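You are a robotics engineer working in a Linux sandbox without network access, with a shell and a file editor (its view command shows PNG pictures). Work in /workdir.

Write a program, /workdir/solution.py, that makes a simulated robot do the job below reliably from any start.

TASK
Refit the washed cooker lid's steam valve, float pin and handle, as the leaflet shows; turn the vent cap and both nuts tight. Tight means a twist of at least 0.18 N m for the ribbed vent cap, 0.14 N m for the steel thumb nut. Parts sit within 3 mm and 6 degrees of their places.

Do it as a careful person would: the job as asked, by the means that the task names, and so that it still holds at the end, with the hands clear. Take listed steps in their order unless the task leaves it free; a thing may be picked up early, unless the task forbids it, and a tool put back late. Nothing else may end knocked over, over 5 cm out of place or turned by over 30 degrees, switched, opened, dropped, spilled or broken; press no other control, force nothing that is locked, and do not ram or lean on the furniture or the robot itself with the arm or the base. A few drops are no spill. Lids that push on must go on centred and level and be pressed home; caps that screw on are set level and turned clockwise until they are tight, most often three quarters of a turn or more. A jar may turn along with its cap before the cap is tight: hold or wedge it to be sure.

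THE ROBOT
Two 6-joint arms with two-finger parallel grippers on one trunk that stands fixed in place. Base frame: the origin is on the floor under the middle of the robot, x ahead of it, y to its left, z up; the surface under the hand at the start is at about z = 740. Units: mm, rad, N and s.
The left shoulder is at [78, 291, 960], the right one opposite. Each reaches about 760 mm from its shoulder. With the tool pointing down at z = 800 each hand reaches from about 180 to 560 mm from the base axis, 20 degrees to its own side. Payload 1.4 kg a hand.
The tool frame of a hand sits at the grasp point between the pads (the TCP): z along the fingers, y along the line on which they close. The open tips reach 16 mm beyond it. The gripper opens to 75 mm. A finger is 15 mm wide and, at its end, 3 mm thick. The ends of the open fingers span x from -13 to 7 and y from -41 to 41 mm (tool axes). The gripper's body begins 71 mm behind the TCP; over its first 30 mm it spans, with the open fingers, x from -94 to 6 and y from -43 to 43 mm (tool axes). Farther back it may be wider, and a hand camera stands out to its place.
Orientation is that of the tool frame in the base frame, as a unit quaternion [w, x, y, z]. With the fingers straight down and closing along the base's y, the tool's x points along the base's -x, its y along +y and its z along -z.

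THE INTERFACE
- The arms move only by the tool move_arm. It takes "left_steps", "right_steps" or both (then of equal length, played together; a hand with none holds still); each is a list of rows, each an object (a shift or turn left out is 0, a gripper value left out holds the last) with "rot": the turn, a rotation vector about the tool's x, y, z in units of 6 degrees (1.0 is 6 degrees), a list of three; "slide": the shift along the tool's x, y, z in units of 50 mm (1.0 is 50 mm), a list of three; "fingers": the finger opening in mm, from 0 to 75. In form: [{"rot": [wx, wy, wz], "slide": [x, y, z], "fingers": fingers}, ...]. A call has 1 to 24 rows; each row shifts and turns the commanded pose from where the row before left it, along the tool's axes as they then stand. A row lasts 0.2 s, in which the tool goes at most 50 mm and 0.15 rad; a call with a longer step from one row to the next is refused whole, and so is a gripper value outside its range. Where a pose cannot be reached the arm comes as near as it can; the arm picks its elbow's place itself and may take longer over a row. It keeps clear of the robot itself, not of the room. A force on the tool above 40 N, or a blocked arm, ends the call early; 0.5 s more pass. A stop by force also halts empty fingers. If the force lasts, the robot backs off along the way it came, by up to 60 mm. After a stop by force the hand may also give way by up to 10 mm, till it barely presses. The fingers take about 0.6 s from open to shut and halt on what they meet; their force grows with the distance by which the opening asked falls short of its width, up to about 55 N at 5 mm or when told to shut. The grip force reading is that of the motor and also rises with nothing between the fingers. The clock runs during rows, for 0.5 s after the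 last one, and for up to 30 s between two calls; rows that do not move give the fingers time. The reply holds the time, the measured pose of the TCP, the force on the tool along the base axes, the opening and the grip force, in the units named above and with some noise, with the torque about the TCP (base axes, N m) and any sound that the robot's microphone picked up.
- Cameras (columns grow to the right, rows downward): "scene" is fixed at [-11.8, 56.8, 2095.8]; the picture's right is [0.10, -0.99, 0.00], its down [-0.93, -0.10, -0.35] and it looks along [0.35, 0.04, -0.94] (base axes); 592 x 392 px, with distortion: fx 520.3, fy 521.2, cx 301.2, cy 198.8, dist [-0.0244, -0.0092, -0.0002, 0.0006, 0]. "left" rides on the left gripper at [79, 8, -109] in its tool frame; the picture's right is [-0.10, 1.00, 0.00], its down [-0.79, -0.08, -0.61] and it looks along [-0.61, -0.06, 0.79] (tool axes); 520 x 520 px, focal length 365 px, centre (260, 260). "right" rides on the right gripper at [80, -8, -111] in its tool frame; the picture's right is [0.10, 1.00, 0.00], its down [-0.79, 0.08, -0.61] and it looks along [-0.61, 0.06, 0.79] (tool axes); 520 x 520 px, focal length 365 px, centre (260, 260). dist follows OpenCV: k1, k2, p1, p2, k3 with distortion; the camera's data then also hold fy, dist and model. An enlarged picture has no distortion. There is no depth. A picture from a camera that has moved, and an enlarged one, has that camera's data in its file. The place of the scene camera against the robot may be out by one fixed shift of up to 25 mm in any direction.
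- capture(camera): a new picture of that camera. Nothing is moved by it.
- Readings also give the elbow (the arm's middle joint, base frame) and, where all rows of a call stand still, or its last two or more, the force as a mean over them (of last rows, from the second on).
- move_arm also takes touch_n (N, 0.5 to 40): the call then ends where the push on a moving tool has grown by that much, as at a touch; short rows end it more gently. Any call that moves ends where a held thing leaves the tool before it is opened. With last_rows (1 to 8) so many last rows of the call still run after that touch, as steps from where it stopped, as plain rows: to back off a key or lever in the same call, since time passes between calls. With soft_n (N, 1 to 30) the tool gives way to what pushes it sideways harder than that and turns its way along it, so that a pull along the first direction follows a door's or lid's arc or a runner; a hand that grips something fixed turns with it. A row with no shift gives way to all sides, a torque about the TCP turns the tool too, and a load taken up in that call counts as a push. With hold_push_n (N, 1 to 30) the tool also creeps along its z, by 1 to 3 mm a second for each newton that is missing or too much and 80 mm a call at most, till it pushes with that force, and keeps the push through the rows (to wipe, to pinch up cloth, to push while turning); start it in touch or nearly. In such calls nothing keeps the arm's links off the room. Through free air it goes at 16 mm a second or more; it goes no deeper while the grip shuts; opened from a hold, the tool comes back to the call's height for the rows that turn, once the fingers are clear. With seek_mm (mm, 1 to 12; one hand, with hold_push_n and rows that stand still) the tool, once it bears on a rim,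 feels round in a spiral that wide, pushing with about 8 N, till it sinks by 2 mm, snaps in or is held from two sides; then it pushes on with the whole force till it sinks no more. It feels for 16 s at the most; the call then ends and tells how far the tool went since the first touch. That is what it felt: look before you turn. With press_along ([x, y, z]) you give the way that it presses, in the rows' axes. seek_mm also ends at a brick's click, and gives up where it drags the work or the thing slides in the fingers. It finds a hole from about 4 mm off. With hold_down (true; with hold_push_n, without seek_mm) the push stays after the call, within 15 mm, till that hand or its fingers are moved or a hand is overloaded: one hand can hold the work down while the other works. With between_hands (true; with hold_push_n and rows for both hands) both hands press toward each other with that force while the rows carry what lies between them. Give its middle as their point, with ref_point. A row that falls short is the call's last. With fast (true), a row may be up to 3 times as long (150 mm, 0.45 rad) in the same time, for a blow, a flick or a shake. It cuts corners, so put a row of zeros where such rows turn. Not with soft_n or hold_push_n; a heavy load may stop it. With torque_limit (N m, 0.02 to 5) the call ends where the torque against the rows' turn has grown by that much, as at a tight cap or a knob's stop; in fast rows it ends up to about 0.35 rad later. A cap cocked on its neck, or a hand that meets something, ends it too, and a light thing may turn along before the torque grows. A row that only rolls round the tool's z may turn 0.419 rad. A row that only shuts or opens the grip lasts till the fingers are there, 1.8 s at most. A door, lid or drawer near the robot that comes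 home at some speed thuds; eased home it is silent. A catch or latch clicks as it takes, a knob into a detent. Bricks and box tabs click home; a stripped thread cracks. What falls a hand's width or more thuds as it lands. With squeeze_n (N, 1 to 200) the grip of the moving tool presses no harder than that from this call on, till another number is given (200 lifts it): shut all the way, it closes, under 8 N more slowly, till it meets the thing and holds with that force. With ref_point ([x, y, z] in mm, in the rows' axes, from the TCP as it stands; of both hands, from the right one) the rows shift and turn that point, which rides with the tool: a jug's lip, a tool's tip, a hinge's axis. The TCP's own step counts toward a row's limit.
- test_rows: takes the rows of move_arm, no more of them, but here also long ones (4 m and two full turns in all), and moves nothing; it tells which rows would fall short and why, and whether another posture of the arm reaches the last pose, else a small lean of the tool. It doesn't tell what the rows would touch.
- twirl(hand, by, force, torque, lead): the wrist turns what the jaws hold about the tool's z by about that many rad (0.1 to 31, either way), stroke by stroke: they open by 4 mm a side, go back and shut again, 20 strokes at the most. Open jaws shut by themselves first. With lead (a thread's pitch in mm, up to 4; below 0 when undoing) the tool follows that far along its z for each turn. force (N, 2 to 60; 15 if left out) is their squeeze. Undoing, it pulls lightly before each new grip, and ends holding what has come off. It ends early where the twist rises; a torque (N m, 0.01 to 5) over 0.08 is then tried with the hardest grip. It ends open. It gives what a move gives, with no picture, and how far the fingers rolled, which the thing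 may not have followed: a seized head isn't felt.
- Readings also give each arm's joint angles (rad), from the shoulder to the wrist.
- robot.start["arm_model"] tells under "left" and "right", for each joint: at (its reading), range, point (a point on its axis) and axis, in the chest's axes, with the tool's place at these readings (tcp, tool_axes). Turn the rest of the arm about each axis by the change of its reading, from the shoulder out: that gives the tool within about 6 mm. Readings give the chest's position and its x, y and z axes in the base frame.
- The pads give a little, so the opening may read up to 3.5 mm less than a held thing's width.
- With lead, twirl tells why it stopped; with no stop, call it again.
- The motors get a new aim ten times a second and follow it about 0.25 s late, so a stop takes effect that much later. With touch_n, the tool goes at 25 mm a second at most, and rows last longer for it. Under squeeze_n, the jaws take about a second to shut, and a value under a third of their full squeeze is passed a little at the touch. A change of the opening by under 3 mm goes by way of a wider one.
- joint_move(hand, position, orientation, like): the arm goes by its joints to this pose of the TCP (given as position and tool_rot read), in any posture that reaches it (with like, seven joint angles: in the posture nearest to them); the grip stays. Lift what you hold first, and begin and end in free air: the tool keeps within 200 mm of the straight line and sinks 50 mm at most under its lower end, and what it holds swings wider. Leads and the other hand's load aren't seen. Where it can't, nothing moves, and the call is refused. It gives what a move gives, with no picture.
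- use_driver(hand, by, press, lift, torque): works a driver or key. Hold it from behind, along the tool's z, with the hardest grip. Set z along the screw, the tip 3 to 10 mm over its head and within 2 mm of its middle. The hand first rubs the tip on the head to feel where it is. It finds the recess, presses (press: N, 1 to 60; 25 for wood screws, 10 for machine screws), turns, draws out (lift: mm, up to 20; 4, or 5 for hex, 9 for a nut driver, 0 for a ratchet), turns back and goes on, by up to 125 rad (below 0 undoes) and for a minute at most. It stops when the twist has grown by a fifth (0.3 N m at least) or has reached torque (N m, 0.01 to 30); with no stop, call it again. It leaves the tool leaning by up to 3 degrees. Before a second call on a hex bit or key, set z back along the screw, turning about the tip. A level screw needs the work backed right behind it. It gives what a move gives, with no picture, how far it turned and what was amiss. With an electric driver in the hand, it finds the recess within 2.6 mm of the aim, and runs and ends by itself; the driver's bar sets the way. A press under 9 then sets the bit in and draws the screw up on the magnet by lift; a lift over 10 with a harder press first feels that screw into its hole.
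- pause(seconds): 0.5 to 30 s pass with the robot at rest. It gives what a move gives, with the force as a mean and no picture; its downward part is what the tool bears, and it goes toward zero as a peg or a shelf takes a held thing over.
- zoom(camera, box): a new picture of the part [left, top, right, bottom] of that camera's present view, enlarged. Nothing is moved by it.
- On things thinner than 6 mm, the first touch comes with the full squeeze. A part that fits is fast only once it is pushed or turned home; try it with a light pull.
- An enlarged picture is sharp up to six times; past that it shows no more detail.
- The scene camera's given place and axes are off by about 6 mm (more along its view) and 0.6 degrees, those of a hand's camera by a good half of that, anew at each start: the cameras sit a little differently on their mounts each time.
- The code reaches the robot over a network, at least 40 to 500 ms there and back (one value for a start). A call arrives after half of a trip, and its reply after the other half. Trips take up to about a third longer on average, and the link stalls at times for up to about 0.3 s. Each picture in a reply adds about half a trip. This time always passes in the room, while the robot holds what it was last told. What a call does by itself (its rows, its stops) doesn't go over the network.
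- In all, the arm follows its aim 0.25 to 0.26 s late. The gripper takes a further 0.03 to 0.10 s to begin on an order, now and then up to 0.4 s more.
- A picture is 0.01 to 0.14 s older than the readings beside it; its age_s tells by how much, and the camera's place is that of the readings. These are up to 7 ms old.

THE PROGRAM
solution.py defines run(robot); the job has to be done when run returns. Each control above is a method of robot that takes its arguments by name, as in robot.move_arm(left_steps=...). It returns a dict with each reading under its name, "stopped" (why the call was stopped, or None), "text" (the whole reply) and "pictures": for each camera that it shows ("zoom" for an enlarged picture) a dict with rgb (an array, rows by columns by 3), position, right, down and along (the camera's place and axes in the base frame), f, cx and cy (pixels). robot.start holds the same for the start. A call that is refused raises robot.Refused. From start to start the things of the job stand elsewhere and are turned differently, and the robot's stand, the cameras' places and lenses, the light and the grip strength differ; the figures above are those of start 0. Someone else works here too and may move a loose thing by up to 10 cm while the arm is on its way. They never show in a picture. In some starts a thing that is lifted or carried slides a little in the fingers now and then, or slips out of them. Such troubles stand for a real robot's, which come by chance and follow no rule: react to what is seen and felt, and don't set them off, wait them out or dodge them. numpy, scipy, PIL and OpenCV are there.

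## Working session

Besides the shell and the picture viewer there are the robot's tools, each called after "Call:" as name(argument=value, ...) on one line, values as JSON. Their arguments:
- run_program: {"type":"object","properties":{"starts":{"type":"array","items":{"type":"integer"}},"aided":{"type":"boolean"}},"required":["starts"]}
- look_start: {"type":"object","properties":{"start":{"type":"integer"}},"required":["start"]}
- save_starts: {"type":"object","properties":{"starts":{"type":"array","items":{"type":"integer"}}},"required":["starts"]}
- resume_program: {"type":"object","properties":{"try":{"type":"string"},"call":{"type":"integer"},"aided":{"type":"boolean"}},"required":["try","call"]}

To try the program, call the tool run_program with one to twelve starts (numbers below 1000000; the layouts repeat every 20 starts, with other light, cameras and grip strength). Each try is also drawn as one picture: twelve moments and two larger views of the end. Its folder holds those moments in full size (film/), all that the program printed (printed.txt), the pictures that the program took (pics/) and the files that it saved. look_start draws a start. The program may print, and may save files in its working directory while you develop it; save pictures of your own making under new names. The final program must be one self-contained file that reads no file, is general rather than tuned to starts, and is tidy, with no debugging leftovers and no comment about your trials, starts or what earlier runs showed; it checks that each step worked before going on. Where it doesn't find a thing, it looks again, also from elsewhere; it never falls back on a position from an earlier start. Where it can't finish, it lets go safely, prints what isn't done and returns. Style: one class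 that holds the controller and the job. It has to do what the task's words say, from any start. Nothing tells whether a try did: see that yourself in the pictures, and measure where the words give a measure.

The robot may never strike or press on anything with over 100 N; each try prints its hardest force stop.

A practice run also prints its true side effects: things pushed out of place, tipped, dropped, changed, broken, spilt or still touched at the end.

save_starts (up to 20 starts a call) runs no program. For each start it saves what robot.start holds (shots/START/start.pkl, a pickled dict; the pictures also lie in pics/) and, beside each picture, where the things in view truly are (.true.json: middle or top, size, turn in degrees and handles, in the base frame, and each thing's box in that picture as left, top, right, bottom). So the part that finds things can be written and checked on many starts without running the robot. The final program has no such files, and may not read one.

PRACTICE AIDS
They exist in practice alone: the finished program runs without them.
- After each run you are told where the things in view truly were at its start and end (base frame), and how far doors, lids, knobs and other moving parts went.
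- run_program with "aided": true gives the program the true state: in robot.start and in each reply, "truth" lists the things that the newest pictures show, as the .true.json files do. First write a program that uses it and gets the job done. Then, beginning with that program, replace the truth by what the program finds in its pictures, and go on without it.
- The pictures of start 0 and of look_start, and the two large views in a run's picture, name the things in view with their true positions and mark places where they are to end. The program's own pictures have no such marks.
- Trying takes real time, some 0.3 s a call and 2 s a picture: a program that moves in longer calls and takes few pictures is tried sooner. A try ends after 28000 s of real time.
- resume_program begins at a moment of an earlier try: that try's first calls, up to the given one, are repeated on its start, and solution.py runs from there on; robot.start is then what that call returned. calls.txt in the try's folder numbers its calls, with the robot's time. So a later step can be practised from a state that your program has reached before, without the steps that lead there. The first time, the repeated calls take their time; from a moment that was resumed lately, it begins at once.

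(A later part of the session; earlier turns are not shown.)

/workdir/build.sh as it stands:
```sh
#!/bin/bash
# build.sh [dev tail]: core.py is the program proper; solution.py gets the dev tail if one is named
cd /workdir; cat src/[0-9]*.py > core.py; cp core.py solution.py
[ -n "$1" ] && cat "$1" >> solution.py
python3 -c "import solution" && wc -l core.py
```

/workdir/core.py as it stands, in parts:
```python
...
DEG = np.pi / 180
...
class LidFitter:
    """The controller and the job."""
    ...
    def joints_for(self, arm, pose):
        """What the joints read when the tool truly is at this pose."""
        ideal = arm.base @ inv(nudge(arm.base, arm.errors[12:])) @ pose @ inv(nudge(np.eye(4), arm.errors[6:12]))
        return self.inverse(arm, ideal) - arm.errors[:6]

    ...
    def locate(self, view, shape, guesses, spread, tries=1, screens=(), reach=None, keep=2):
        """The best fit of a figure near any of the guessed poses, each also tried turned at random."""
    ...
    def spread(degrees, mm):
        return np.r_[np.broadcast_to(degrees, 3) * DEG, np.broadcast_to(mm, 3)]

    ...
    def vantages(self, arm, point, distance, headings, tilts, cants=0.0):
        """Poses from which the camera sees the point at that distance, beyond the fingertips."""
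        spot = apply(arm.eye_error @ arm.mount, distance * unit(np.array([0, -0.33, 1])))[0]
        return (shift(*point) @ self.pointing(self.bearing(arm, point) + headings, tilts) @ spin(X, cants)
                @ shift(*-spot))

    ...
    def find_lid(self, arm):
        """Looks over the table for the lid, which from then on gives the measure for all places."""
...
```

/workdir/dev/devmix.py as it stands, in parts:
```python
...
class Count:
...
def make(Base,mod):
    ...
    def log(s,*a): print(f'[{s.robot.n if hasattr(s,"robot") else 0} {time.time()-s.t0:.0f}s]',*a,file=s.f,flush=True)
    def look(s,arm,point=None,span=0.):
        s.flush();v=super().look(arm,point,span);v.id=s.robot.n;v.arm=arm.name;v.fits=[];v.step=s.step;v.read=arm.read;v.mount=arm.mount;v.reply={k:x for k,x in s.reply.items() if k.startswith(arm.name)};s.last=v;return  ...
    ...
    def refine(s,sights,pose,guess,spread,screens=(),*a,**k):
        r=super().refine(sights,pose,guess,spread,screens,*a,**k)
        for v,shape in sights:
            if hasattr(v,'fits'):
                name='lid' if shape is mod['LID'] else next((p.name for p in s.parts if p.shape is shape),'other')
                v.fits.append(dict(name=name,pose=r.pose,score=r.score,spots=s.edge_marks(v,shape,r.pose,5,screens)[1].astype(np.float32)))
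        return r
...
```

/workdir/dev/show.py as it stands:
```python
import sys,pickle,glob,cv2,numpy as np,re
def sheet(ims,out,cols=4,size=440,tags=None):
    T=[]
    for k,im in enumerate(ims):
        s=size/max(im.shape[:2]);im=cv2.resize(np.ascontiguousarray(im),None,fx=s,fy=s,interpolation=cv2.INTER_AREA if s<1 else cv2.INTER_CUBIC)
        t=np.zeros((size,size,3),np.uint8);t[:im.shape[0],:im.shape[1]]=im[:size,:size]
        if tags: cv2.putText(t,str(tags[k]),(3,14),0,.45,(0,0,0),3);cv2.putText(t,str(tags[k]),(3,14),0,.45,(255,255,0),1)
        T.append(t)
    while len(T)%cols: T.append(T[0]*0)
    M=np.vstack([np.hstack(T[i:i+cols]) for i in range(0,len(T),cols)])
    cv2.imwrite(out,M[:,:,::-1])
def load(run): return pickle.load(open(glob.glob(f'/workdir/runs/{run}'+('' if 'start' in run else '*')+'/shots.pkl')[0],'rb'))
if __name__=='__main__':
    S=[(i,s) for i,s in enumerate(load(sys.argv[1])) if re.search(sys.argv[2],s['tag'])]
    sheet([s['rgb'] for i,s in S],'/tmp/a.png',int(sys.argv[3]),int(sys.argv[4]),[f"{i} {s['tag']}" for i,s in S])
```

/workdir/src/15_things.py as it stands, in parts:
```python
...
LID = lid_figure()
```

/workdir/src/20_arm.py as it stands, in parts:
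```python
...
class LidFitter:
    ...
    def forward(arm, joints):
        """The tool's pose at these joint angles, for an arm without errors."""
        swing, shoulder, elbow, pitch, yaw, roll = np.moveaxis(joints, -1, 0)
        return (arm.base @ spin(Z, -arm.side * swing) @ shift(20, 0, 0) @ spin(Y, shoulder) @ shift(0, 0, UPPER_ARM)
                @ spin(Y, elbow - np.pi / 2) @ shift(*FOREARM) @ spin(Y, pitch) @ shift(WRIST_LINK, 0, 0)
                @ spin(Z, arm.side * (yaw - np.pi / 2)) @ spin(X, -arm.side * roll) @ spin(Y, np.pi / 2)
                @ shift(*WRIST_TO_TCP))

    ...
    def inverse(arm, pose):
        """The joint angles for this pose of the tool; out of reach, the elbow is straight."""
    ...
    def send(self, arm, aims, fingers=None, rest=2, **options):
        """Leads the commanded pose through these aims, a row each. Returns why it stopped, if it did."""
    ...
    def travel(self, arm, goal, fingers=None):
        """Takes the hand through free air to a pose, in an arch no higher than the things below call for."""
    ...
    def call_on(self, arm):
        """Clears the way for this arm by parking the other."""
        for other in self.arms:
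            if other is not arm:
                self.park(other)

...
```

View /tmp/a.png

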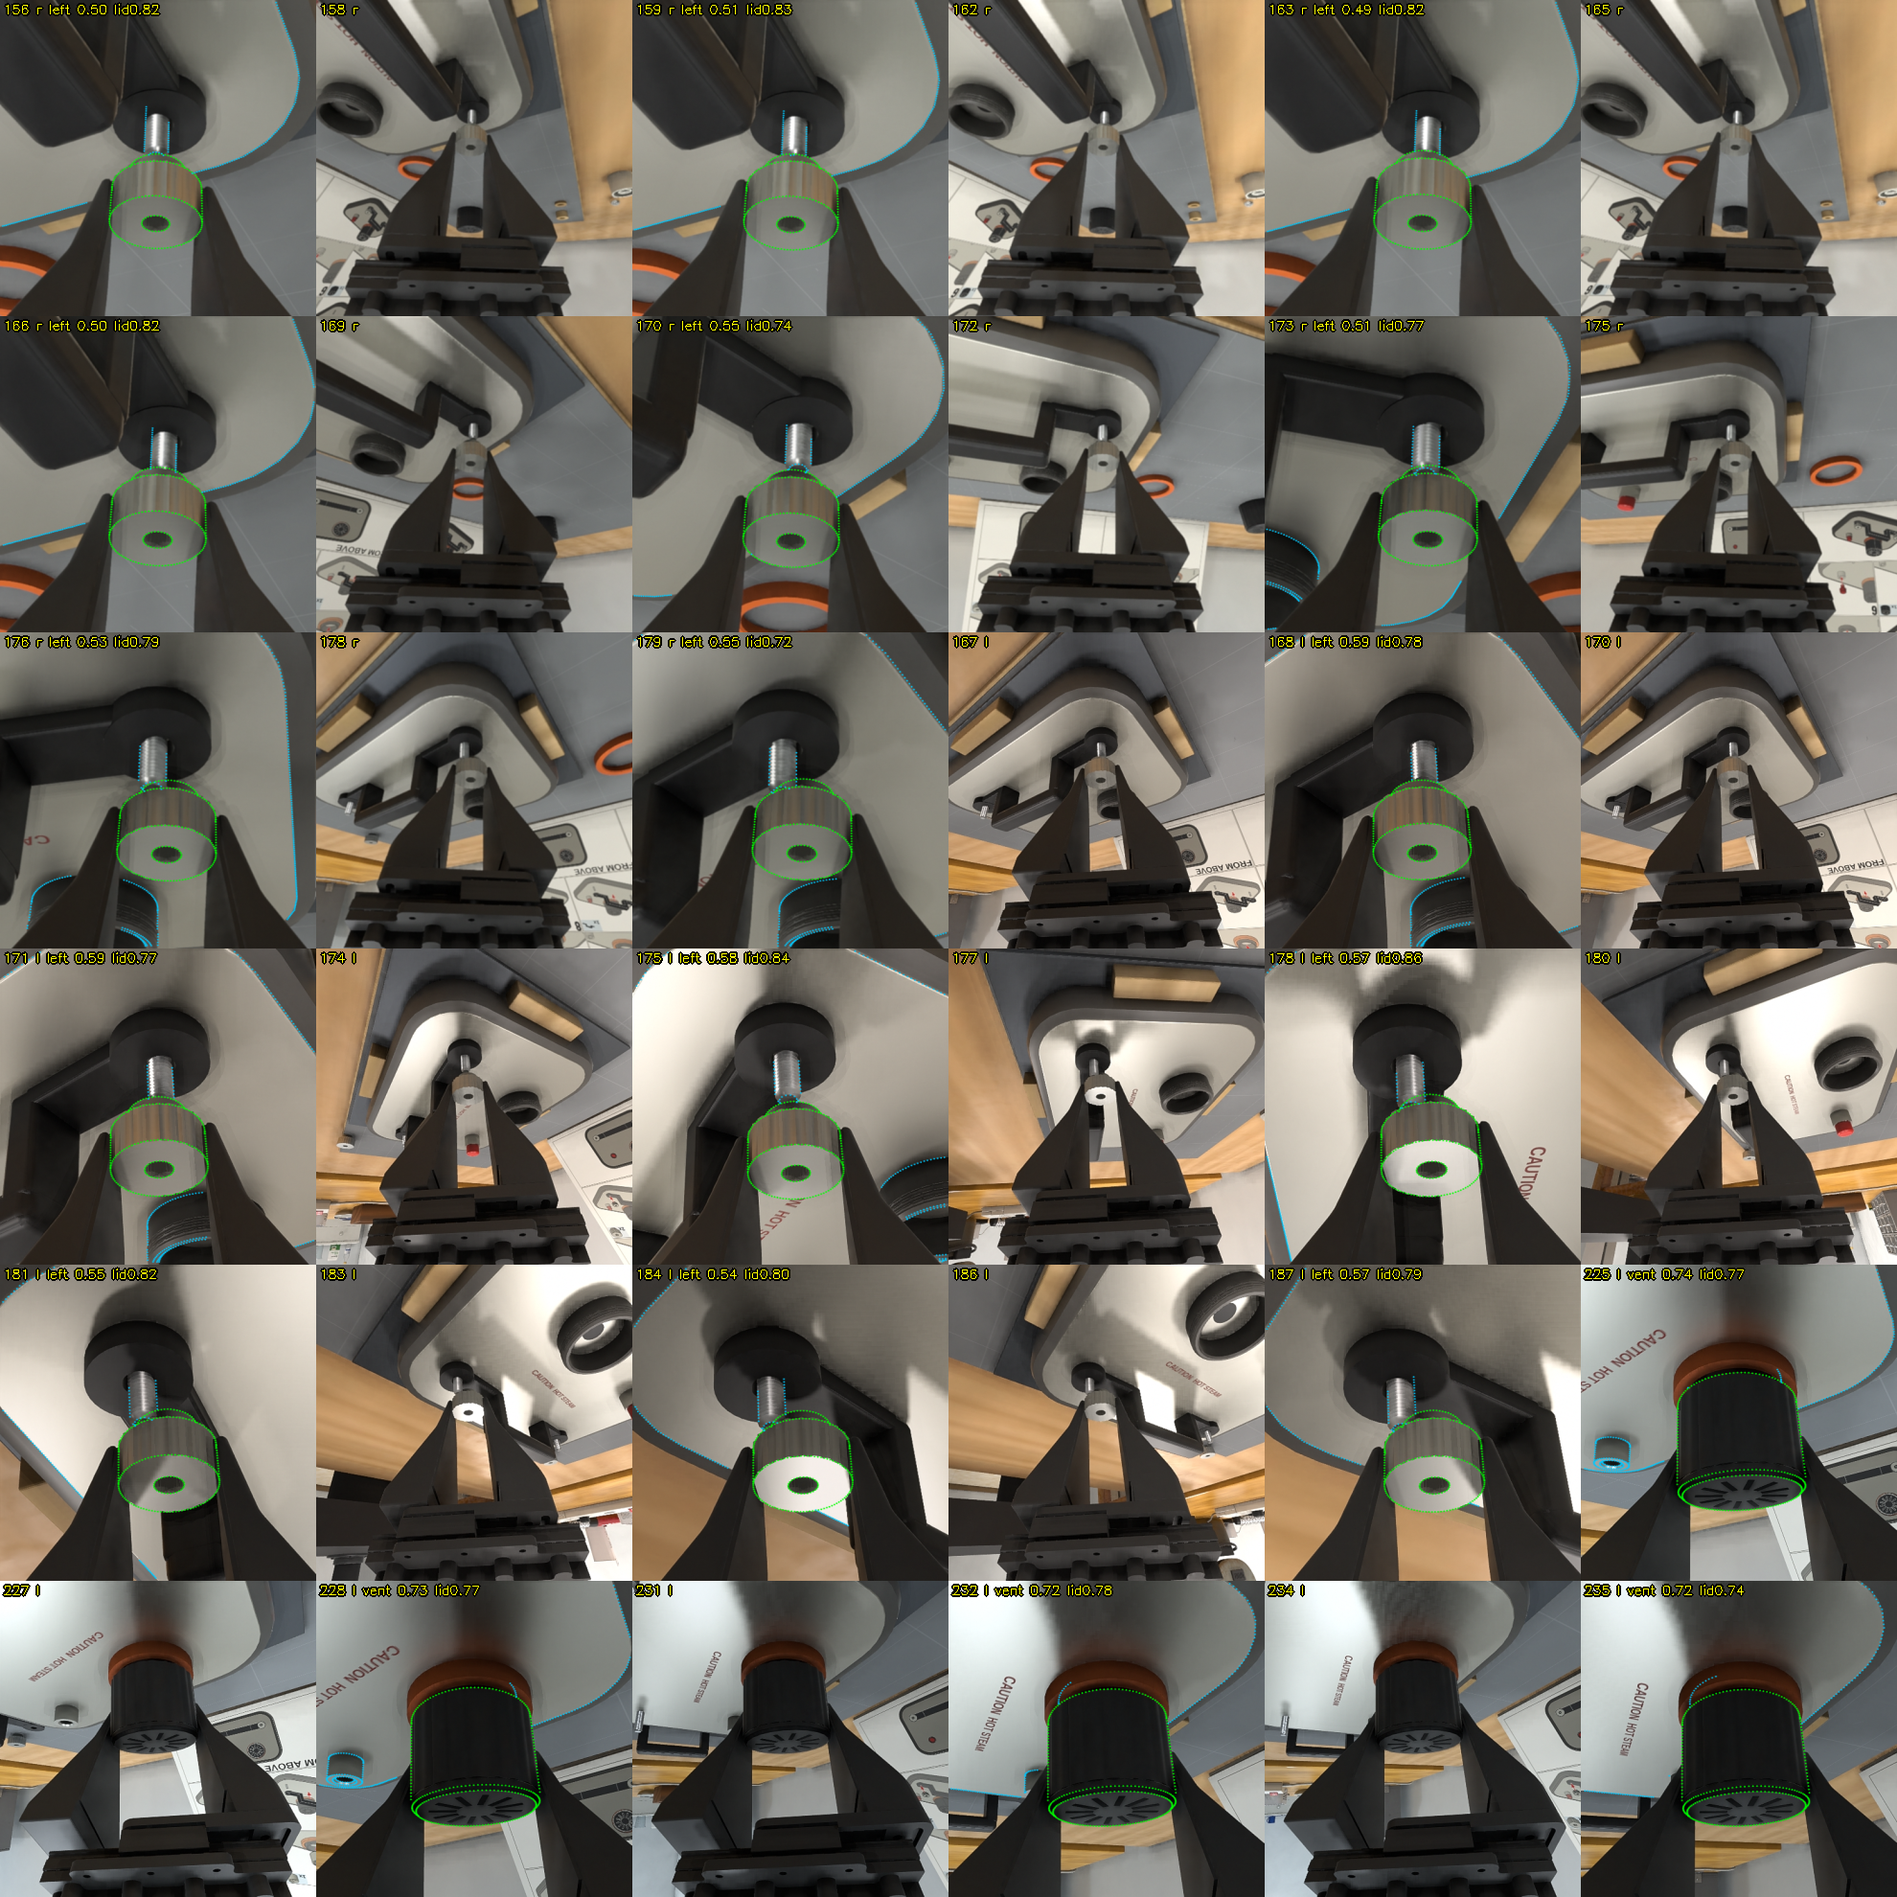

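```bash
cd /workdir; cat > dev/t_g.py <<'EOF'

import sys,os,re,traceback,pickle; sys.path.insert(0,'/workdir/dev')
import devmix,truthinit
def run(robot):
    s=devmix.make(LidFitter,globals())(robot);n=int(re.search(r'start(\d+)',os.getcwd())[1])
    R=[]
    try:
        arm=s.arms[n%2];s.call_on(arm);s.find_lid(arm)
        s.travel(arm,s.vantages(arm,s.lid[:3,3],260,0.,25*DEG))
        v=s.look(arm);L=s.locate(v,LID,[s.lid],s.spread(2,12),30).pose
        q0=s.inverse(arm,arm.aim)
        def go(q,rest=1,rows=2,**o):
            nonlocal L
            a=s.inverse(arm,arm.aim)
            s.send(arm,[s.forward(arm,a+(q-a)*(k+1)/rows) for k in range(rows)],rest=rest,**o)
            v=s.look(arm);f=s.refine([(v,LID)],L,L,s.spread(8,100));L=f.pose
            R.append(dict(cmd=q-q0,read=s.inverse(arm,arm.read)-q0,cam=inv(f.pose)@v.pose,score=f.score,j=s.reply[arm.name+'_joint angles']))
        sg=np.array([1,1,-1,1,1,1])*np.array([1,1,1,2,2,2])
        for k in list(range(0,9))+list(range(7,-9,-1))+list(range(-7,5)): go(q0+sg*0.003*k)
        for k in (20,-20,20,-20,0): go(q0+sg*0.003*k,rows=4)
    except Exception: s.log(traceback.format_exc())
    finally: pickle.dump((q0,R,arm,s.lid),open('R.pkl','wb'))
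EOF
./build.sh dev/t_g.py
```

```text
979 core.py
```

Call:
run_program(starts=[26,11])

```text
start 26: the program ran to its end; ended at 105 s after 92 calls; force stops 0; side effects: none; picture: runs/018_start26/film.png
truly, at the start (base frame, mm): orange sealing ring middle [261.0, 394.0, 744.0], turned 170.0 degrees; steam valve body middle [501.0, 509.0, 766.0], turned 122.0 degrees; steel valve ball middle [488.0, 324.0, 760.0], turned 18.0 degrees; red float pin middle [574.0, 523.0, 763.0], turned -179.0 degrees; bow handle middle [609.0, -137.0, 772.0], turned -119.0 degrees; ribbed vent cap middle [364.0, 347.0, 759.0], turned 45.0 degrees; steel thumb nut middle [418.0, -108.0, 759.0], turned 175.0 degrees; steel thumb nut middle [380.0, -38.0, 747.0], turned -17.0 degrees; spare cooker lid middle [515.0, 67.0, 776.0], turned -90.0 degrees; grey work board middle [560.0, 197.0, 755.0], turned -90.0 degrees
truly, at the end (base frame, mm): orange sealing ring middle [261.0, 394.0, 744.0], turned 170.0 degrees; steam valve body middle [501.0, 509.0, 766.0], turned 122.0 degrees; steel valve ball middle [488.0, 324.0, 760.0], turned 18.0 degrees; bow handle middle [609.0, -137.0, 772.0], turned -119.0 degrees; ribbed vent cap middle [364.0, 347.0, 759.0], turned 45.0 degrees; steel thumb nut middle [418.0, -108.0, 759.0], turned 175.0 degrees; spare cooker lid middle [515.0, 67.0, 776.0], turned -90.0 degrees; grey work board middle [560.0, 197.0, 755.0], turned -90.0 degrees; power strip switch middle [395.0, -698.0, 781.0], turned to 12.0 degrees (shut -12.0, open 12.0); lid leaflet middle [825.0, 197.0, 873.0], turned -90.0 degrees
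truly, parts that move: power strip switch turns from -12 (shut) to 12 (open) degrees: 12 at the start, 12 to 12 on the way, 12 at the end

start 11: the program ran to its end; ended at 80 s after 92 calls; force stops 0; side effects: none; picture: runs/018_start11/film.png
truly, at the start (base frame, mm): orange sealing ring middle [297.0, 216.0, 744.0], turned -27.0 degrees; steam valve body middle [522.0, 175.0, 766.0], turned 143.0 degrees; steel valve ball middle [458.0, 426.0, 760.0], turned 69.0 degrees; red float pin middle [361.0, 83.0, 751.0], turned -56.0 degrees; bow handle middle [356.0, -219.0, 750.0], turned -104.0 degrees; ribbed vent cap middle [468.0, 277.0, 771.0], turned -50.0 degrees; steel thumb nut middle [539.0, -329.0, 747.0], turned -150.0 degrees; steel thumb nut middle [350.0, -22.0, 747.0], turned 23.0 degrees; spare cooker lid middle [515.0, -33.0, 776.0], turned -90.0 degrees; grey work board middle [560.0, 97.0, 755.0], turned -90.0 degrees
truly, at the end (base frame, mm): orange sealing ring middle [297.0, 216.0, 744.0], turned -27.0 degrees; steam valve body middle [522.0, 175.0, 766.0], turned 143.0 degrees; steel valve ball middle [458.0, 426.0, 760.0], turned 69.0 degrees; red float pin middle [361.0, 83.0, 751.0], turned -56.0 degrees; bow handle middle [356.0, -219.0, 750.0], turned -104.0 degrees; ribbed vent cap middle [468.0, 277.0, 771.0], turned -50.0 degrees; steel thumb nut middle [539.0, -329.0, 747.0], turned -150.0 degrees; steel thumb nut middle [350.0, -22.0, 747.0], turned 23.0 degrees; spare cooker lid middle [515.0, -33.0, 776.0], turned -90.0 degrees; grey work board middle [560.0, 97.0, 755.0], turned -90.0 degrees; lid leaflet middle [825.0, 97.0, 873.0], turned -90.0 degrees
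```

```bash
cd /workdir; cat > /tmp/g.py <<'EOF'
import pickle,numpy as np,sys
sys.path.insert(0,'/workdir')
from core import *
np.set_printoptions(precision=1,suppress=True,linewidth=220,formatter={'float':lambda x:'%5.1f'%x})
for n in (26,11):
    s=LidFitter(Record(start=pickle.load(open(f'/workdir/shots/{n%20}/start.pkl','rb'))))
    q0,R,arm,lid=pickle.load(open(f'/workdir/runs/018_start{n}/R.pkl','rb'));print(n,q0*100)
    D=np.array([s.joints_for(arm,lid@r['cam']@inv(arm.mount))-q0-r['read'] for r in R]);D-=D.mean(0)
    for r,d in zip(R,D): print('%.2f cmd %5.1f'%(r['score'],r['cmd'][0]*1e3),'read',r['read']*1e3,'true-read',d*1e3)
EOF
cat runs/018*/log.txt; python3 /tmp/g.py
```

```text
26 [ 46.9  55.0 147.0  74.8 160.2  11.5]
0.81 cmd   0.0 read [  8.2   6.5 -17.6  17.5   1.3  -1.8] true-read [  1.8   0.5  -0.7   0.7  -1.8  -0.7]
0.81 cmd   3.0 read [  7.2   5.4 -11.3  14.0  -1.5  -1.9] true-read [  2.2  -0.2  -0.3   0.4   1.1   0.6]
0.81 cmd   6.0 read [  7.9   4.7 -10.5  14.3   8.6   6.9] true-read [  1.6   0.6  -0.3   0.7   0.9   1.7]
0.81 cmd   9.0 read [  8.5   4.1  -8.8  19.7   9.8  11.8] true-read [  0.7   0.8  -1.2   0.9  -0.4   0.6]
0.81 cmd  12.0 read [ 10.5   9.3 -18.6  32.1  15.1  17.4] true-read [ -1.4  -0.5   1.1  -1.7  -0.0  -0.1]
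0.81 cmd  15.0 read [ 12.1  11.4 -17.7  33.1  21.4  22.3] true-read [ -2.0   0.2   0.1  -0.2   1.0   1.7]
0.81 cmd  18.0 read [ 14.4  14.4 -18.6  36.4  32.0  29.2] true-read [ -3.4  -0.4   0.8  -0.5  -3.1   0.5]
0.81 cmd  21.0 read [ 18.7  16.2 -18.8  38.7  39.5  38.4] true-read [ -3.0  -0.2   0.2  -0.1  -2.6   0.0]
0.81 cmd  24.0 read [ 18.5  22.9 -27.2  50.5  43.9  46.5] true-read [  1.2  -1.5   1.0   0.6   0.1   1.1]
0.81 cmd  21.0 read [ 17.5  22.1 -26.5  48.2  43.2  39.2] true-read [  2.0  -0.9   0.8  -0.7   0.1   1.7]
0.80 cmd  18.0 read [ 17.6  20.1 -15.9  35.9  37.2  34.2] true-read [  2.0  -0.8   0.1  -0.0   0.0   2.2]
0.81 cmd  15.0 read [ 16.4  19.3 -12.2  27.6  33.6  29.1] true-read [  2.0  -0.4  -0.6   1.6  -3.3   0.3]
0.81 cmd  12.0 read [ 14.1  16.6 -10.5  26.1  25.3  28.1] true-read [  2.3   2.0  -2.9   3.0   0.6   0.9]
0.81 cmd   9.0 read [ 12.3  18.4 -13.5  28.2  21.2  20.7] true-read [  2.0   0.1  -0.5   0.8   1.3   0.9]
0.81 cmd   6.0 read [  8.6  14.8 -10.8  19.9  17.9  13.0] true-read [  2.4   1.0  -1.3   1.6   0.8   1.8]
0.81 cmd   3.0 read [  5.6  10.2  -6.4   9.6  11.9  12.4] true-read [  2.6   0.9  -1.7   1.6   2.3   0.2]
0.82 cmd   0.0 read [  1.5   7.0  -3.5   8.2   3.8   3.8] true-read [  3.1   0.4  -0.6   0.2   2.1   0.3]
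0.81 cmd  -3.0 read [ -1.1   2.9   2.0  -5.6  -3.1  -4.5] true-read [  2.9  -0.1   0.3   0.1   2.8   1.1]
0.81 cmd  -6.0 read [ -2.0   2.6   1.0  -5.3  -8.3 -10.3] true-read [  1.9   0.2   0.2   0.1   0.6  -0.4]
0.81 cmd  -9.0 read [ -5.8  -3.9  11.2 -21.3 -15.4 -17.6] true-read [  1.4   1.7  -2.5   2.2   0.6  -1.1]
0.81 cmd -12.0 read [ -8.4  -3.5   8.5 -19.0 -16.3 -20.0] true-read [  1.6   0.5  -0.4   0.4   1.5  -1.2]
0.81 cmd -15.0 read [-12.8  -3.9   9.5 -21.1 -24.8 -28.8] true-read [  1.8   0.5  -0.5   0.3   1.0  -0.3]
0.81 cmd -18.0 read [-15.7  -8.4  13.2 -30.1 -30.4 -35.3] true-read [  1.5  -1.7   2.8  -2.4   1.8  -1.5]
0.80 cmd -21.0 read [-20.0 -19.0  27.0 -44.7 -34.9 -37.1] true-read [  2.4   0.9  -2.2   1.6   1.9   0.1]
0.81 cmd -24.0 read [-22.3 -18.0  25.0 -43.2 -42.8 -41.8] true-read [  2.4   0.0  -0.7   0.1   2.3  -0.7]
0.81 cmd -21.0 read [-21.4 -18.5  24.1 -41.7 -42.9 -42.9] true-read [  1.2   0.0  -0.0  -0.9   1.9  -0.2]
0.81 cmd -18.0 read [-19.1 -17.7  23.0 -39.5 -42.1 -38.7] true-read [ -0.9  -0.4  -0.0  -0.5   1.6  -0.6]
0.81 cmd -15.0 read [-18.0 -18.6  20.1 -29.7 -34.2 -34.9] true-read [ -1.9   0.3  -0.3   0.4   1.2  -1.0]
0.81 cmd -12.0 read [-16.4 -18.4  19.5 -28.9 -31.7 -33.8] true-read [ -3.0   0.2  -0.3  -0.2  -1.2  -0.8]
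0.81 cmd  -9.0 read [-11.8 -17.0  18.5 -23.1 -22.2 -24.7] true-read [ -3.8  -0.7   1.5  -2.1  -2.4  -2.8]
0.80 cmd  -6.0 read [ -8.9 -12.5   9.9 -13.4 -15.6 -18.7] true-read [ -3.1  -1.0   1.8  -2.4  -0.8  -1.5]
0.81 cmd  -3.0 read [ -6.3  -7.2   6.4  -6.3 -11.8 -10.3] true-read [ -3.2   0.6  -0.5  -0.1  -0.6  -1.4]
0.82 cmd   0.0 read [ -3.8  -7.1   7.1  -3.2  -4.7  -2.9] true-read [ -2.0   0.7  -0.6   0.5   0.1  -1.2]
0.81 cmd   3.0 read [  0.8  -4.6   3.5   4.8   6.1   4.3] true-read [ -3.2  -0.3   0.4   0.1  -2.8  -0.9]
0.82 cmd   6.0 read [  1.4  -4.6   3.5   4.9   6.3   4.7] true-read [ -3.4  -0.2   0.3   0.0  -3.0  -1.0]
0.82 cmd   9.0 read [  4.7  -2.7   2.8   7.8  13.3  11.2] true-read [ -2.9  -0.4   1.4  -1.3  -2.6  -0.2]
0.82 cmd  12.0 read [  9.8   7.9 -10.7  25.1  20.3  22.1] true-read [ -2.8  -0.7   1.6  -1.1  -2.3  -0.5]
0.81 cmd  60.0 read [ 56.3  49.4 -48.6 111.4 112.8 117.6] true-read [ -2.4   2.0  -4.9   5.6  -4.0   2.9]
0.80 cmd -60.0 read [-55.6 -49.2  51.4 -116.4 -113.1 -120.0] true-read [  2.5  -2.9   5.7  -6.0   4.3  -1.7]
0.79 cmd  60.0 read [ 56.2  48.8 -45.1 108.8 114.2 113.1] true-read [ -2.5   2.4  -4.6   4.8  -4.8   2.8]
0.81 cmd -60.0 read [-56.1 -56.4  62.9 -121.2 -113.7 -113.9] true-read [  2.4  -3.3   7.0  -7.6   5.4  -1.4]
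0.81 cmd   0.0 read [ -2.1  -2.0  -2.9   1.8  -5.2  -7.1] true-read [ -3.1  -0.2   0.8  -0.3  -1.5  -0.3]
11 [ 54.4  49.7 154.4  58.7 155.7  -2.9]
0.81 cmd   0.0 read [ -6.8  14.1 -12.8   9.0  -1.1  -5.9] true-read [  2.0  -0.2   1.6  -1.8   0.7   1.3]
0.81 cmd   3.0 read [ -1.4  10.9  -8.7  14.3   3.1   3.0] true-read [ -3.3  -1.2   1.5  -1.8  -1.6  -1.7]
0.80 cmd   6.0 read [  2.1  11.1  -7.2  12.1   2.9   6.6] true-read [ -2.3  -1.0   2.6  -2.8   0.1  -0.8]
0.81 cmd   9.0 read [  5.9  10.4 -14.0  27.8  11.8  13.1] true-read [ -3.4  -0.3   0.3  -0.8  -3.1  -1.7]
0.80 cmd  12.0 read [  7.7  10.5  -7.7  20.3  17.9  17.4] true-read [ -2.2   0.3  -0.4  -0.5  -1.0  -1.1]
0.81 cmd  15.0 read [ 10.9   9.6  -5.7  23.0  25.5  23.2] true-read [ -2.8   1.4  -3.4   3.0  -2.5  -0.3]
0.81 cmd  18.0 read [ 15.4  12.7 -12.3  31.5  31.3  30.8] true-read [ -2.9   1.9  -3.8   2.1  -2.4  -0.7]
0.81 cmd  21.0 read [ 17.6  16.1 -18.1  39.1  36.1  36.5] true-read [ -2.4  -0.8   0.5  -1.1  -2.5  -0.7]
0.80 cmd  24.0 read [ 18.9  15.1 -15.8  36.6  40.6  43.2] true-read [ -0.5   1.3  -3.5   3.2  -1.7  -1.0]
0.81 cmd  21.0 read [ 15.9  12.5 -13.7  38.7  39.1  42.6] true-read [  2.4   3.6  -5.9   4.4  -0.4  -0.7]
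0.81 cmd  18.0 read [ 16.3  15.4 -16.5  39.1  37.4  35.4] true-read [  2.2   1.6  -4.4   2.8   0.4   1.6]
0.81 cmd  15.0 read [ 14.6  15.3 -16.4  30.6  29.7  30.5] true-read [  3.5   1.4  -3.3   2.8   2.5   1.4]
0.81 cmd  12.0 read [ 13.9  14.6 -10.9  23.2  26.9  25.8] true-read [  2.1   1.4  -1.3  -0.1  -0.7   0.3]
0.81 cmd   9.0 read [ 13.8  14.8 -11.6  23.7  26.9  25.7] true-read [  2.1   1.3  -1.7   0.3  -0.7   0.3]
0.81 cmd   6.0 read [  9.7  15.1 -12.5  23.0  20.2  18.9] true-read [  1.4   1.3  -1.5   0.3  -1.0  -0.3]
0.81 cmd   3.0 read [  8.6   9.2   3.7  -0.3  17.8  13.1] true-read [  2.4   1.7  -2.0   1.8  -0.3   0.4]
0.81 cmd   0.0 read [ -0.4   6.9   0.9  -0.9  -1.4   0.0] true-read [  2.3  -0.4   1.2  -1.3   0.5   0.9]
0.80 cmd  -3.0 read [ -1.1   5.1   3.5  -4.1  -3.1  -0.2] true-read [  2.8   1.7  -2.4   2.6   2.1   0.8]
0.81 cmd  -6.0 read [ -4.8   4.3   2.2  -8.8  -7.8  -5.1] true-read [  2.4  -1.7   3.8  -3.2   0.8   0.4]
0.80 cmd  -9.0 read [ -3.9   2.9   4.9 -12.2  -6.3  -9.8] true-read [  1.2  -0.3   0.9   0.0  -1.3  -0.8]
0.80 cmd -12.0 read [ -9.2  -2.8   8.0 -15.6 -20.1 -22.4] true-read [  2.9  -0.8   2.4  -2.4   2.6   1.7]
0.80 cmd -15.0 read [-11.0  -8.9  16.2 -30.6 -23.3 -28.3] true-read [  2.6  -0.3   2.1  -1.8   0.7   1.2]
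0.80 cmd -18.0 read [-18.8  -9.6  15.7 -35.5 -36.0 -33.1] true-read [  1.8  -0.5   2.1  -0.8   0.1  -1.2]
0.81 cmd -21.0 read [-19.7  -9.9  16.4 -40.0 -37.5 -40.6] true-read [  2.3   0.1   0.6   1.1   1.8   0.4]
0.81 cmd -24.0 read [-22.2 -13.6  18.7 -44.8 -48.0 -42.6] true-read [  2.8  -0.3   2.1  -0.4   1.3   0.3]
0.82 cmd -21.0 read [-20.9 -13.1  18.2 -44.1 -43.5 -42.5] true-read [  1.6  -1.3   3.1  -1.6   1.5   0.5]
0.82 cmd -18.0 read [-20.2 -12.9  18.1 -42.4 -41.9 -35.8] true-read [  0.9  -1.2   2.6  -1.4   0.9   0.2]
0.81 cmd -15.0 read [-17.7 -13.0  20.3 -36.8 -35.4 -32.1] true-read [ -1.6  -1.3   1.9  -0.8   0.6   1.1]
0.81 cmd -12.0 read [-13.6 -14.1  15.9 -26.3 -27.4 -25.8] true-read [ -2.7   0.5  -1.1   1.7  -1.5  -0.5]
0.79 cmd  -9.0 read [ -8.8  -9.2   4.3 -16.8 -20.5 -18.3] true-read [ -2.3  -1.9   2.1  -0.8  -1.0  -0.8]
0.80 cmd  -6.0 read [ -4.7  -8.3   3.7 -16.1 -13.5 -11.6] true-read [ -1.7  -2.0   1.7  -0.6   0.7   0.8]
0.80 cmd  -3.0 read [ -3.2  -6.6   3.2  -5.4  -6.4  -7.1] true-read [ -3.1  -1.0   1.5  -1.1  -2.9  -1.3]
0.81 cmd   0.0 read [  1.0  -6.9   4.6  -5.9  -1.3   0.3] true-read [ -1.9   0.1  -0.1  -0.4  -0.1  -0.5]
0.80 cmd   3.0 read [ -0.2   4.9 -16.3  13.7  -1.2   4.2] true-read [  0.3  -1.2   3.1  -2.3   2.7   1.1]
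0.81 cmd   6.0 read [  6.0   4.2  -4.6   6.8   9.9  12.0] true-read [ -2.9   0.1  -0.9   0.9  -1.9  -0.8]
0.80 cmd   9.0 read [  7.9   3.5  -3.5   9.8  17.5  18.4] true-read [ -3.1   0.7  -0.7   0.7  -2.6  -2.1]
0.81 cmd  12.0 read [  7.7   8.6 -12.4  26.7  18.8  21.1] true-read [ -1.3  -0.6  -0.9   0.0   1.6   0.5]
0.81 cmd  60.0 read [ 58.5  54.4 -59.0 114.2 115.3 115.0] true-read [ -0.8   4.1  -8.6   5.2  -0.0   0.7]
0.80 cmd -60.0 read [-60.0 -44.9  51.0 -116.4 -118.3 -120.7] true-read [  3.0  -2.4   3.9  -0.4   3.6   1.8]
0.80 cmd  60.0 read [ 53.5  53.3 -50.4 110.6 114.3 112.3] true-read [ -1.4   1.7  -4.0   1.3   0.6  -1.0]
0.81 cmd -60.0 read [-53.1 -51.6  49.5 -107.2 -113.3 -110.8] true-read [  0.1  -3.7   6.3  -3.8   3.3   0.5]
0.81 cmd   0.0 read [ -1.3  -7.3   4.2   1.9  -1.1  -6.0] true-read [ -2.4  -1.8   1.7  -2.5  -0.2  -0.3]
```

```bash
cd /workdir; python3 dev/vv.py '017_start26:67,78,109,127,148,160+017_start1:117,155,193' 3 620 raw
```

```text
(no output)
```

View /tmp/a.png

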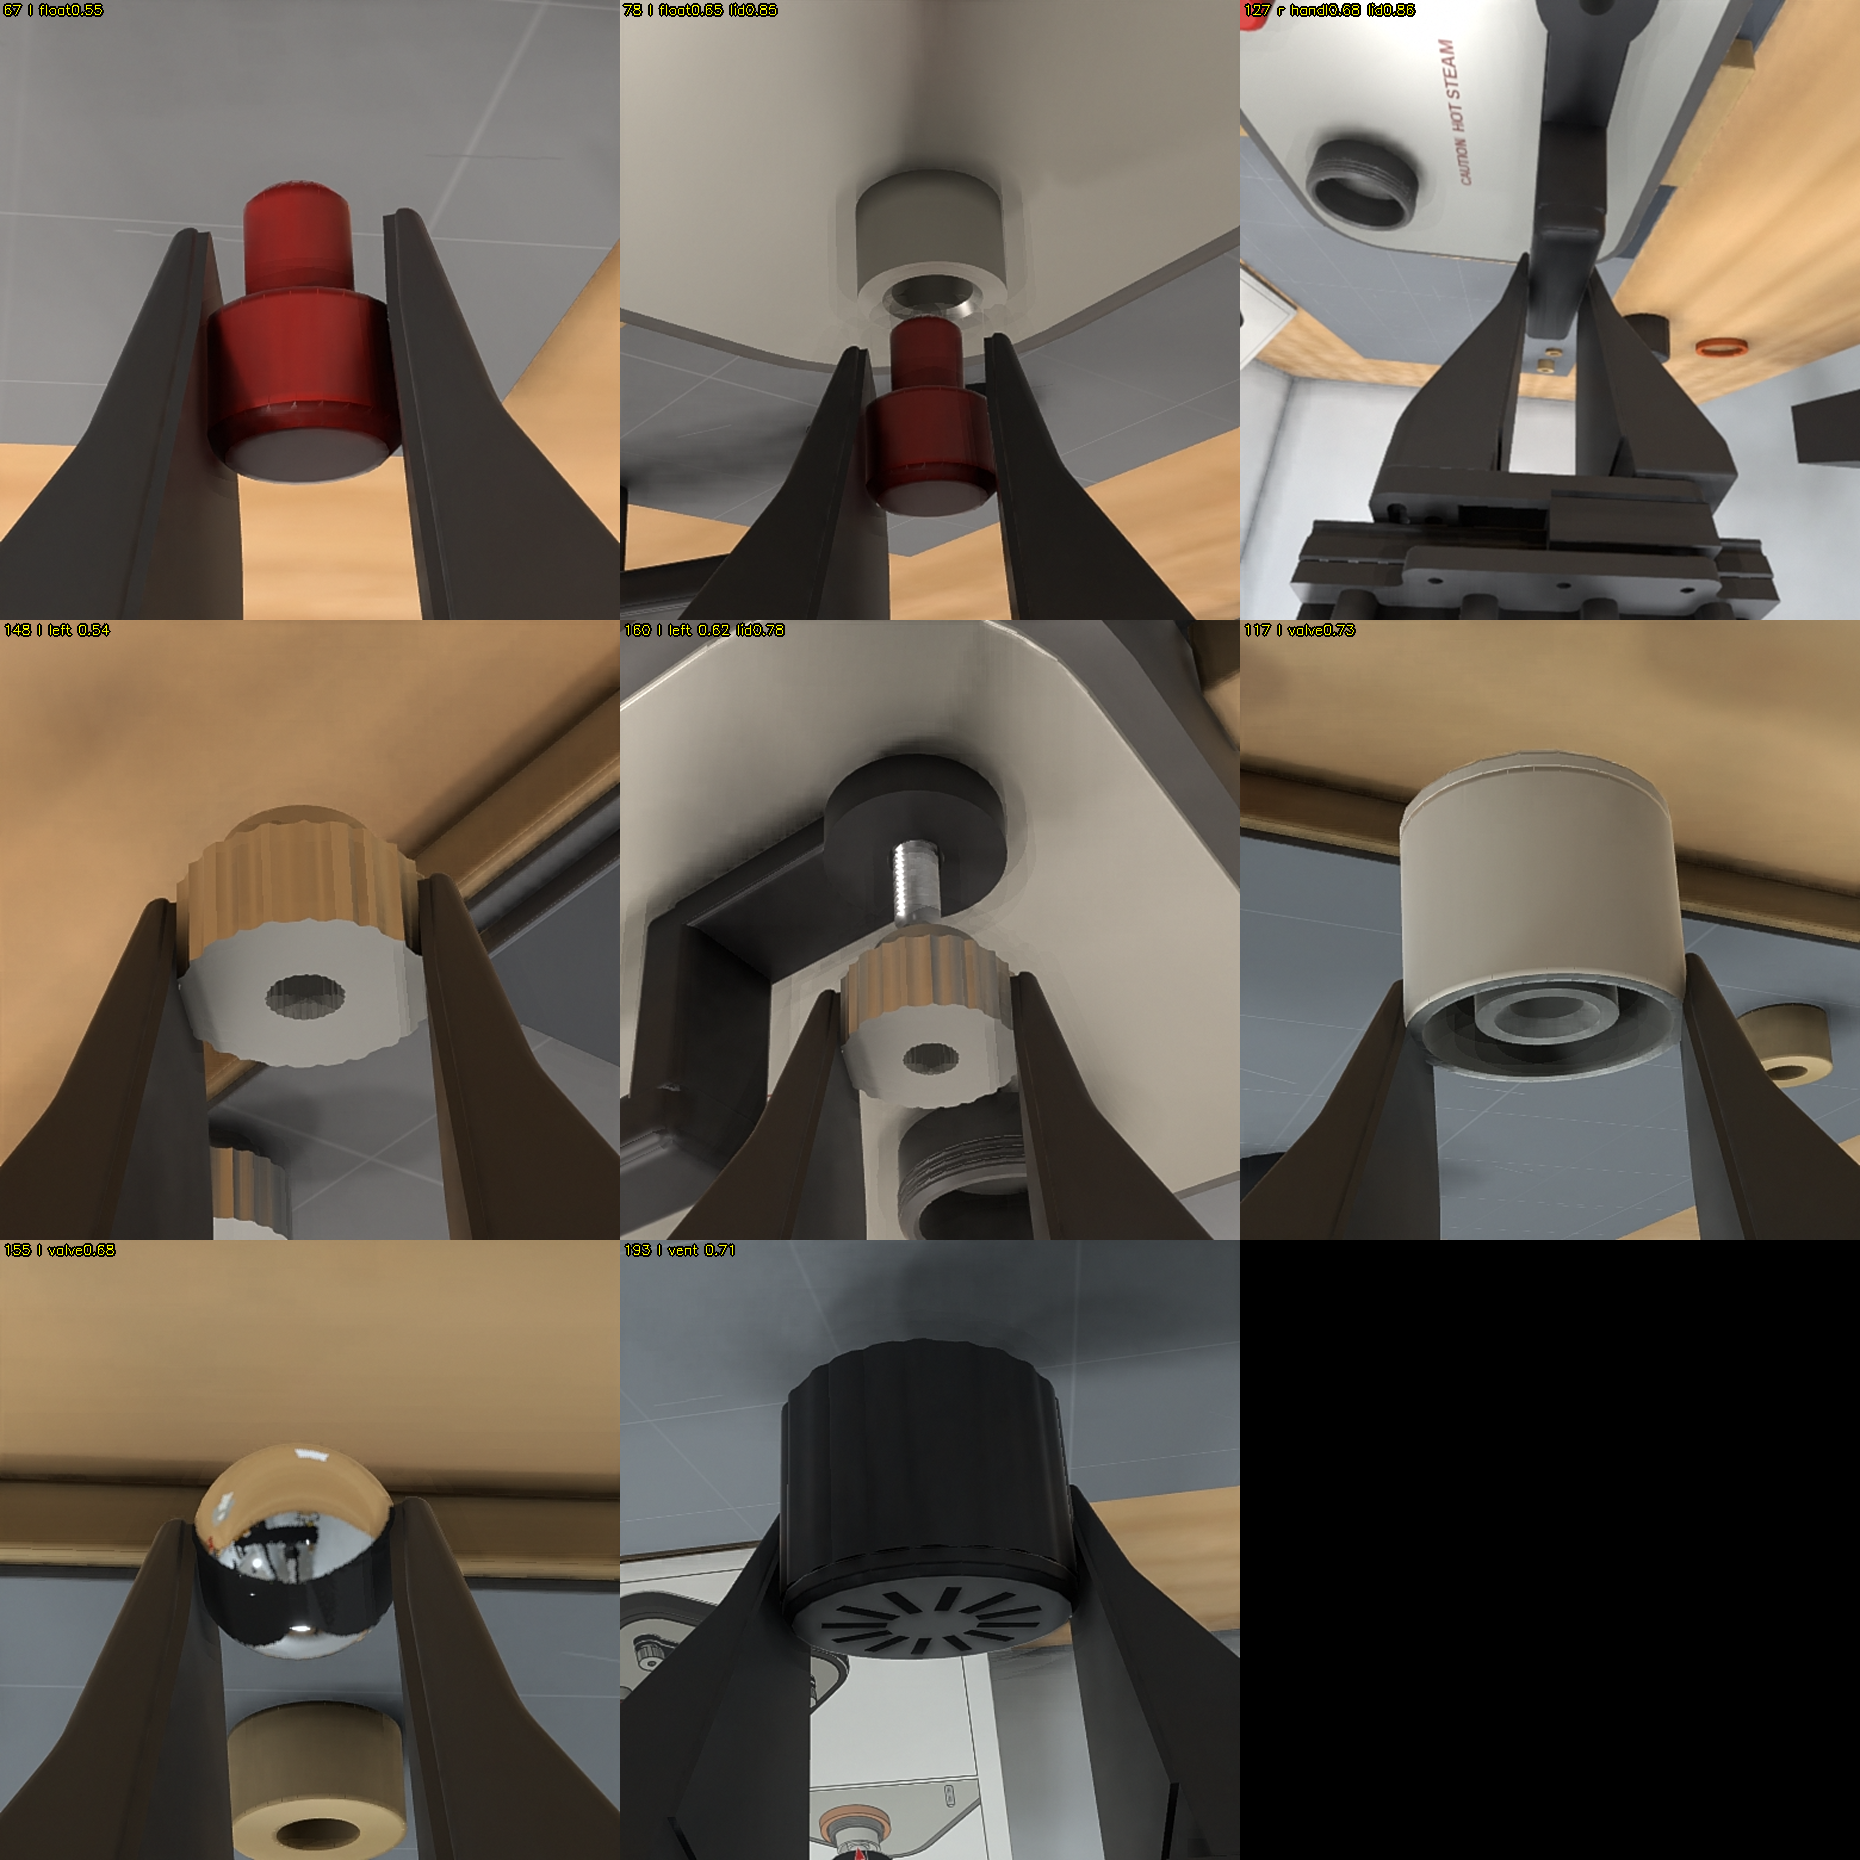

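```bash
cd /workdir; python3 dev/vv.py '017_start26:92,103,134,135+017_start21:108,116,127,128,135' 3 620; cat dev/show.py | head -30
```

```text
import sys,pickle,glob,cv2,numpy as np,re
def sheet(ims,out,cols=4,size=440,tags=None):
    T=[]
    for k,im in enumerate(ims):
        s=size/max(im.shape[:2]);im=cv2.resize(np.ascontiguousarray(im),None,fx=s,fy=s,interpolation=cv2.INTER_AREA if s<1 else cv2.INTER_CUBIC)
        t=np.zeros((size,size,3),np.uint8);t[:im.shape[0],:im.shape[1]]=im[:size,:size]
        if tags: cv2.putText(t,str(tags[k]),(3,14),0,.45,(0,0,0),3);cv2.putText(t,str(tags[k]),(3,14),0,.45,(255,255,0),1)
        T.append(t)
    while len(T)%cols: T.append(T[0]*0)
    M=np.vstack([np.hstack(T[i:i+cols]) for i in range(0,len(T),cols)])
    cv2.imwrite(out,M[:,:,::-1])
def load(run): return pickle.load(open(glob.glob(f'/workdir/runs/{run}'+('' if 'start' in run else '*')+'/shots.pkl')[0],'rb'))
if __name__=='__main__':
    S=[(i,s) for i,s in enumerate(load(sys.argv[1])) if re.search(sys.argv[2],s['tag'])]
    sheet([s['rgb'] for i,s in S],'/tmp/a.png',int(sys.argv[3]),int(sys.argv[4]),[f"{i} {s['tag']}" for i,s in S])
```

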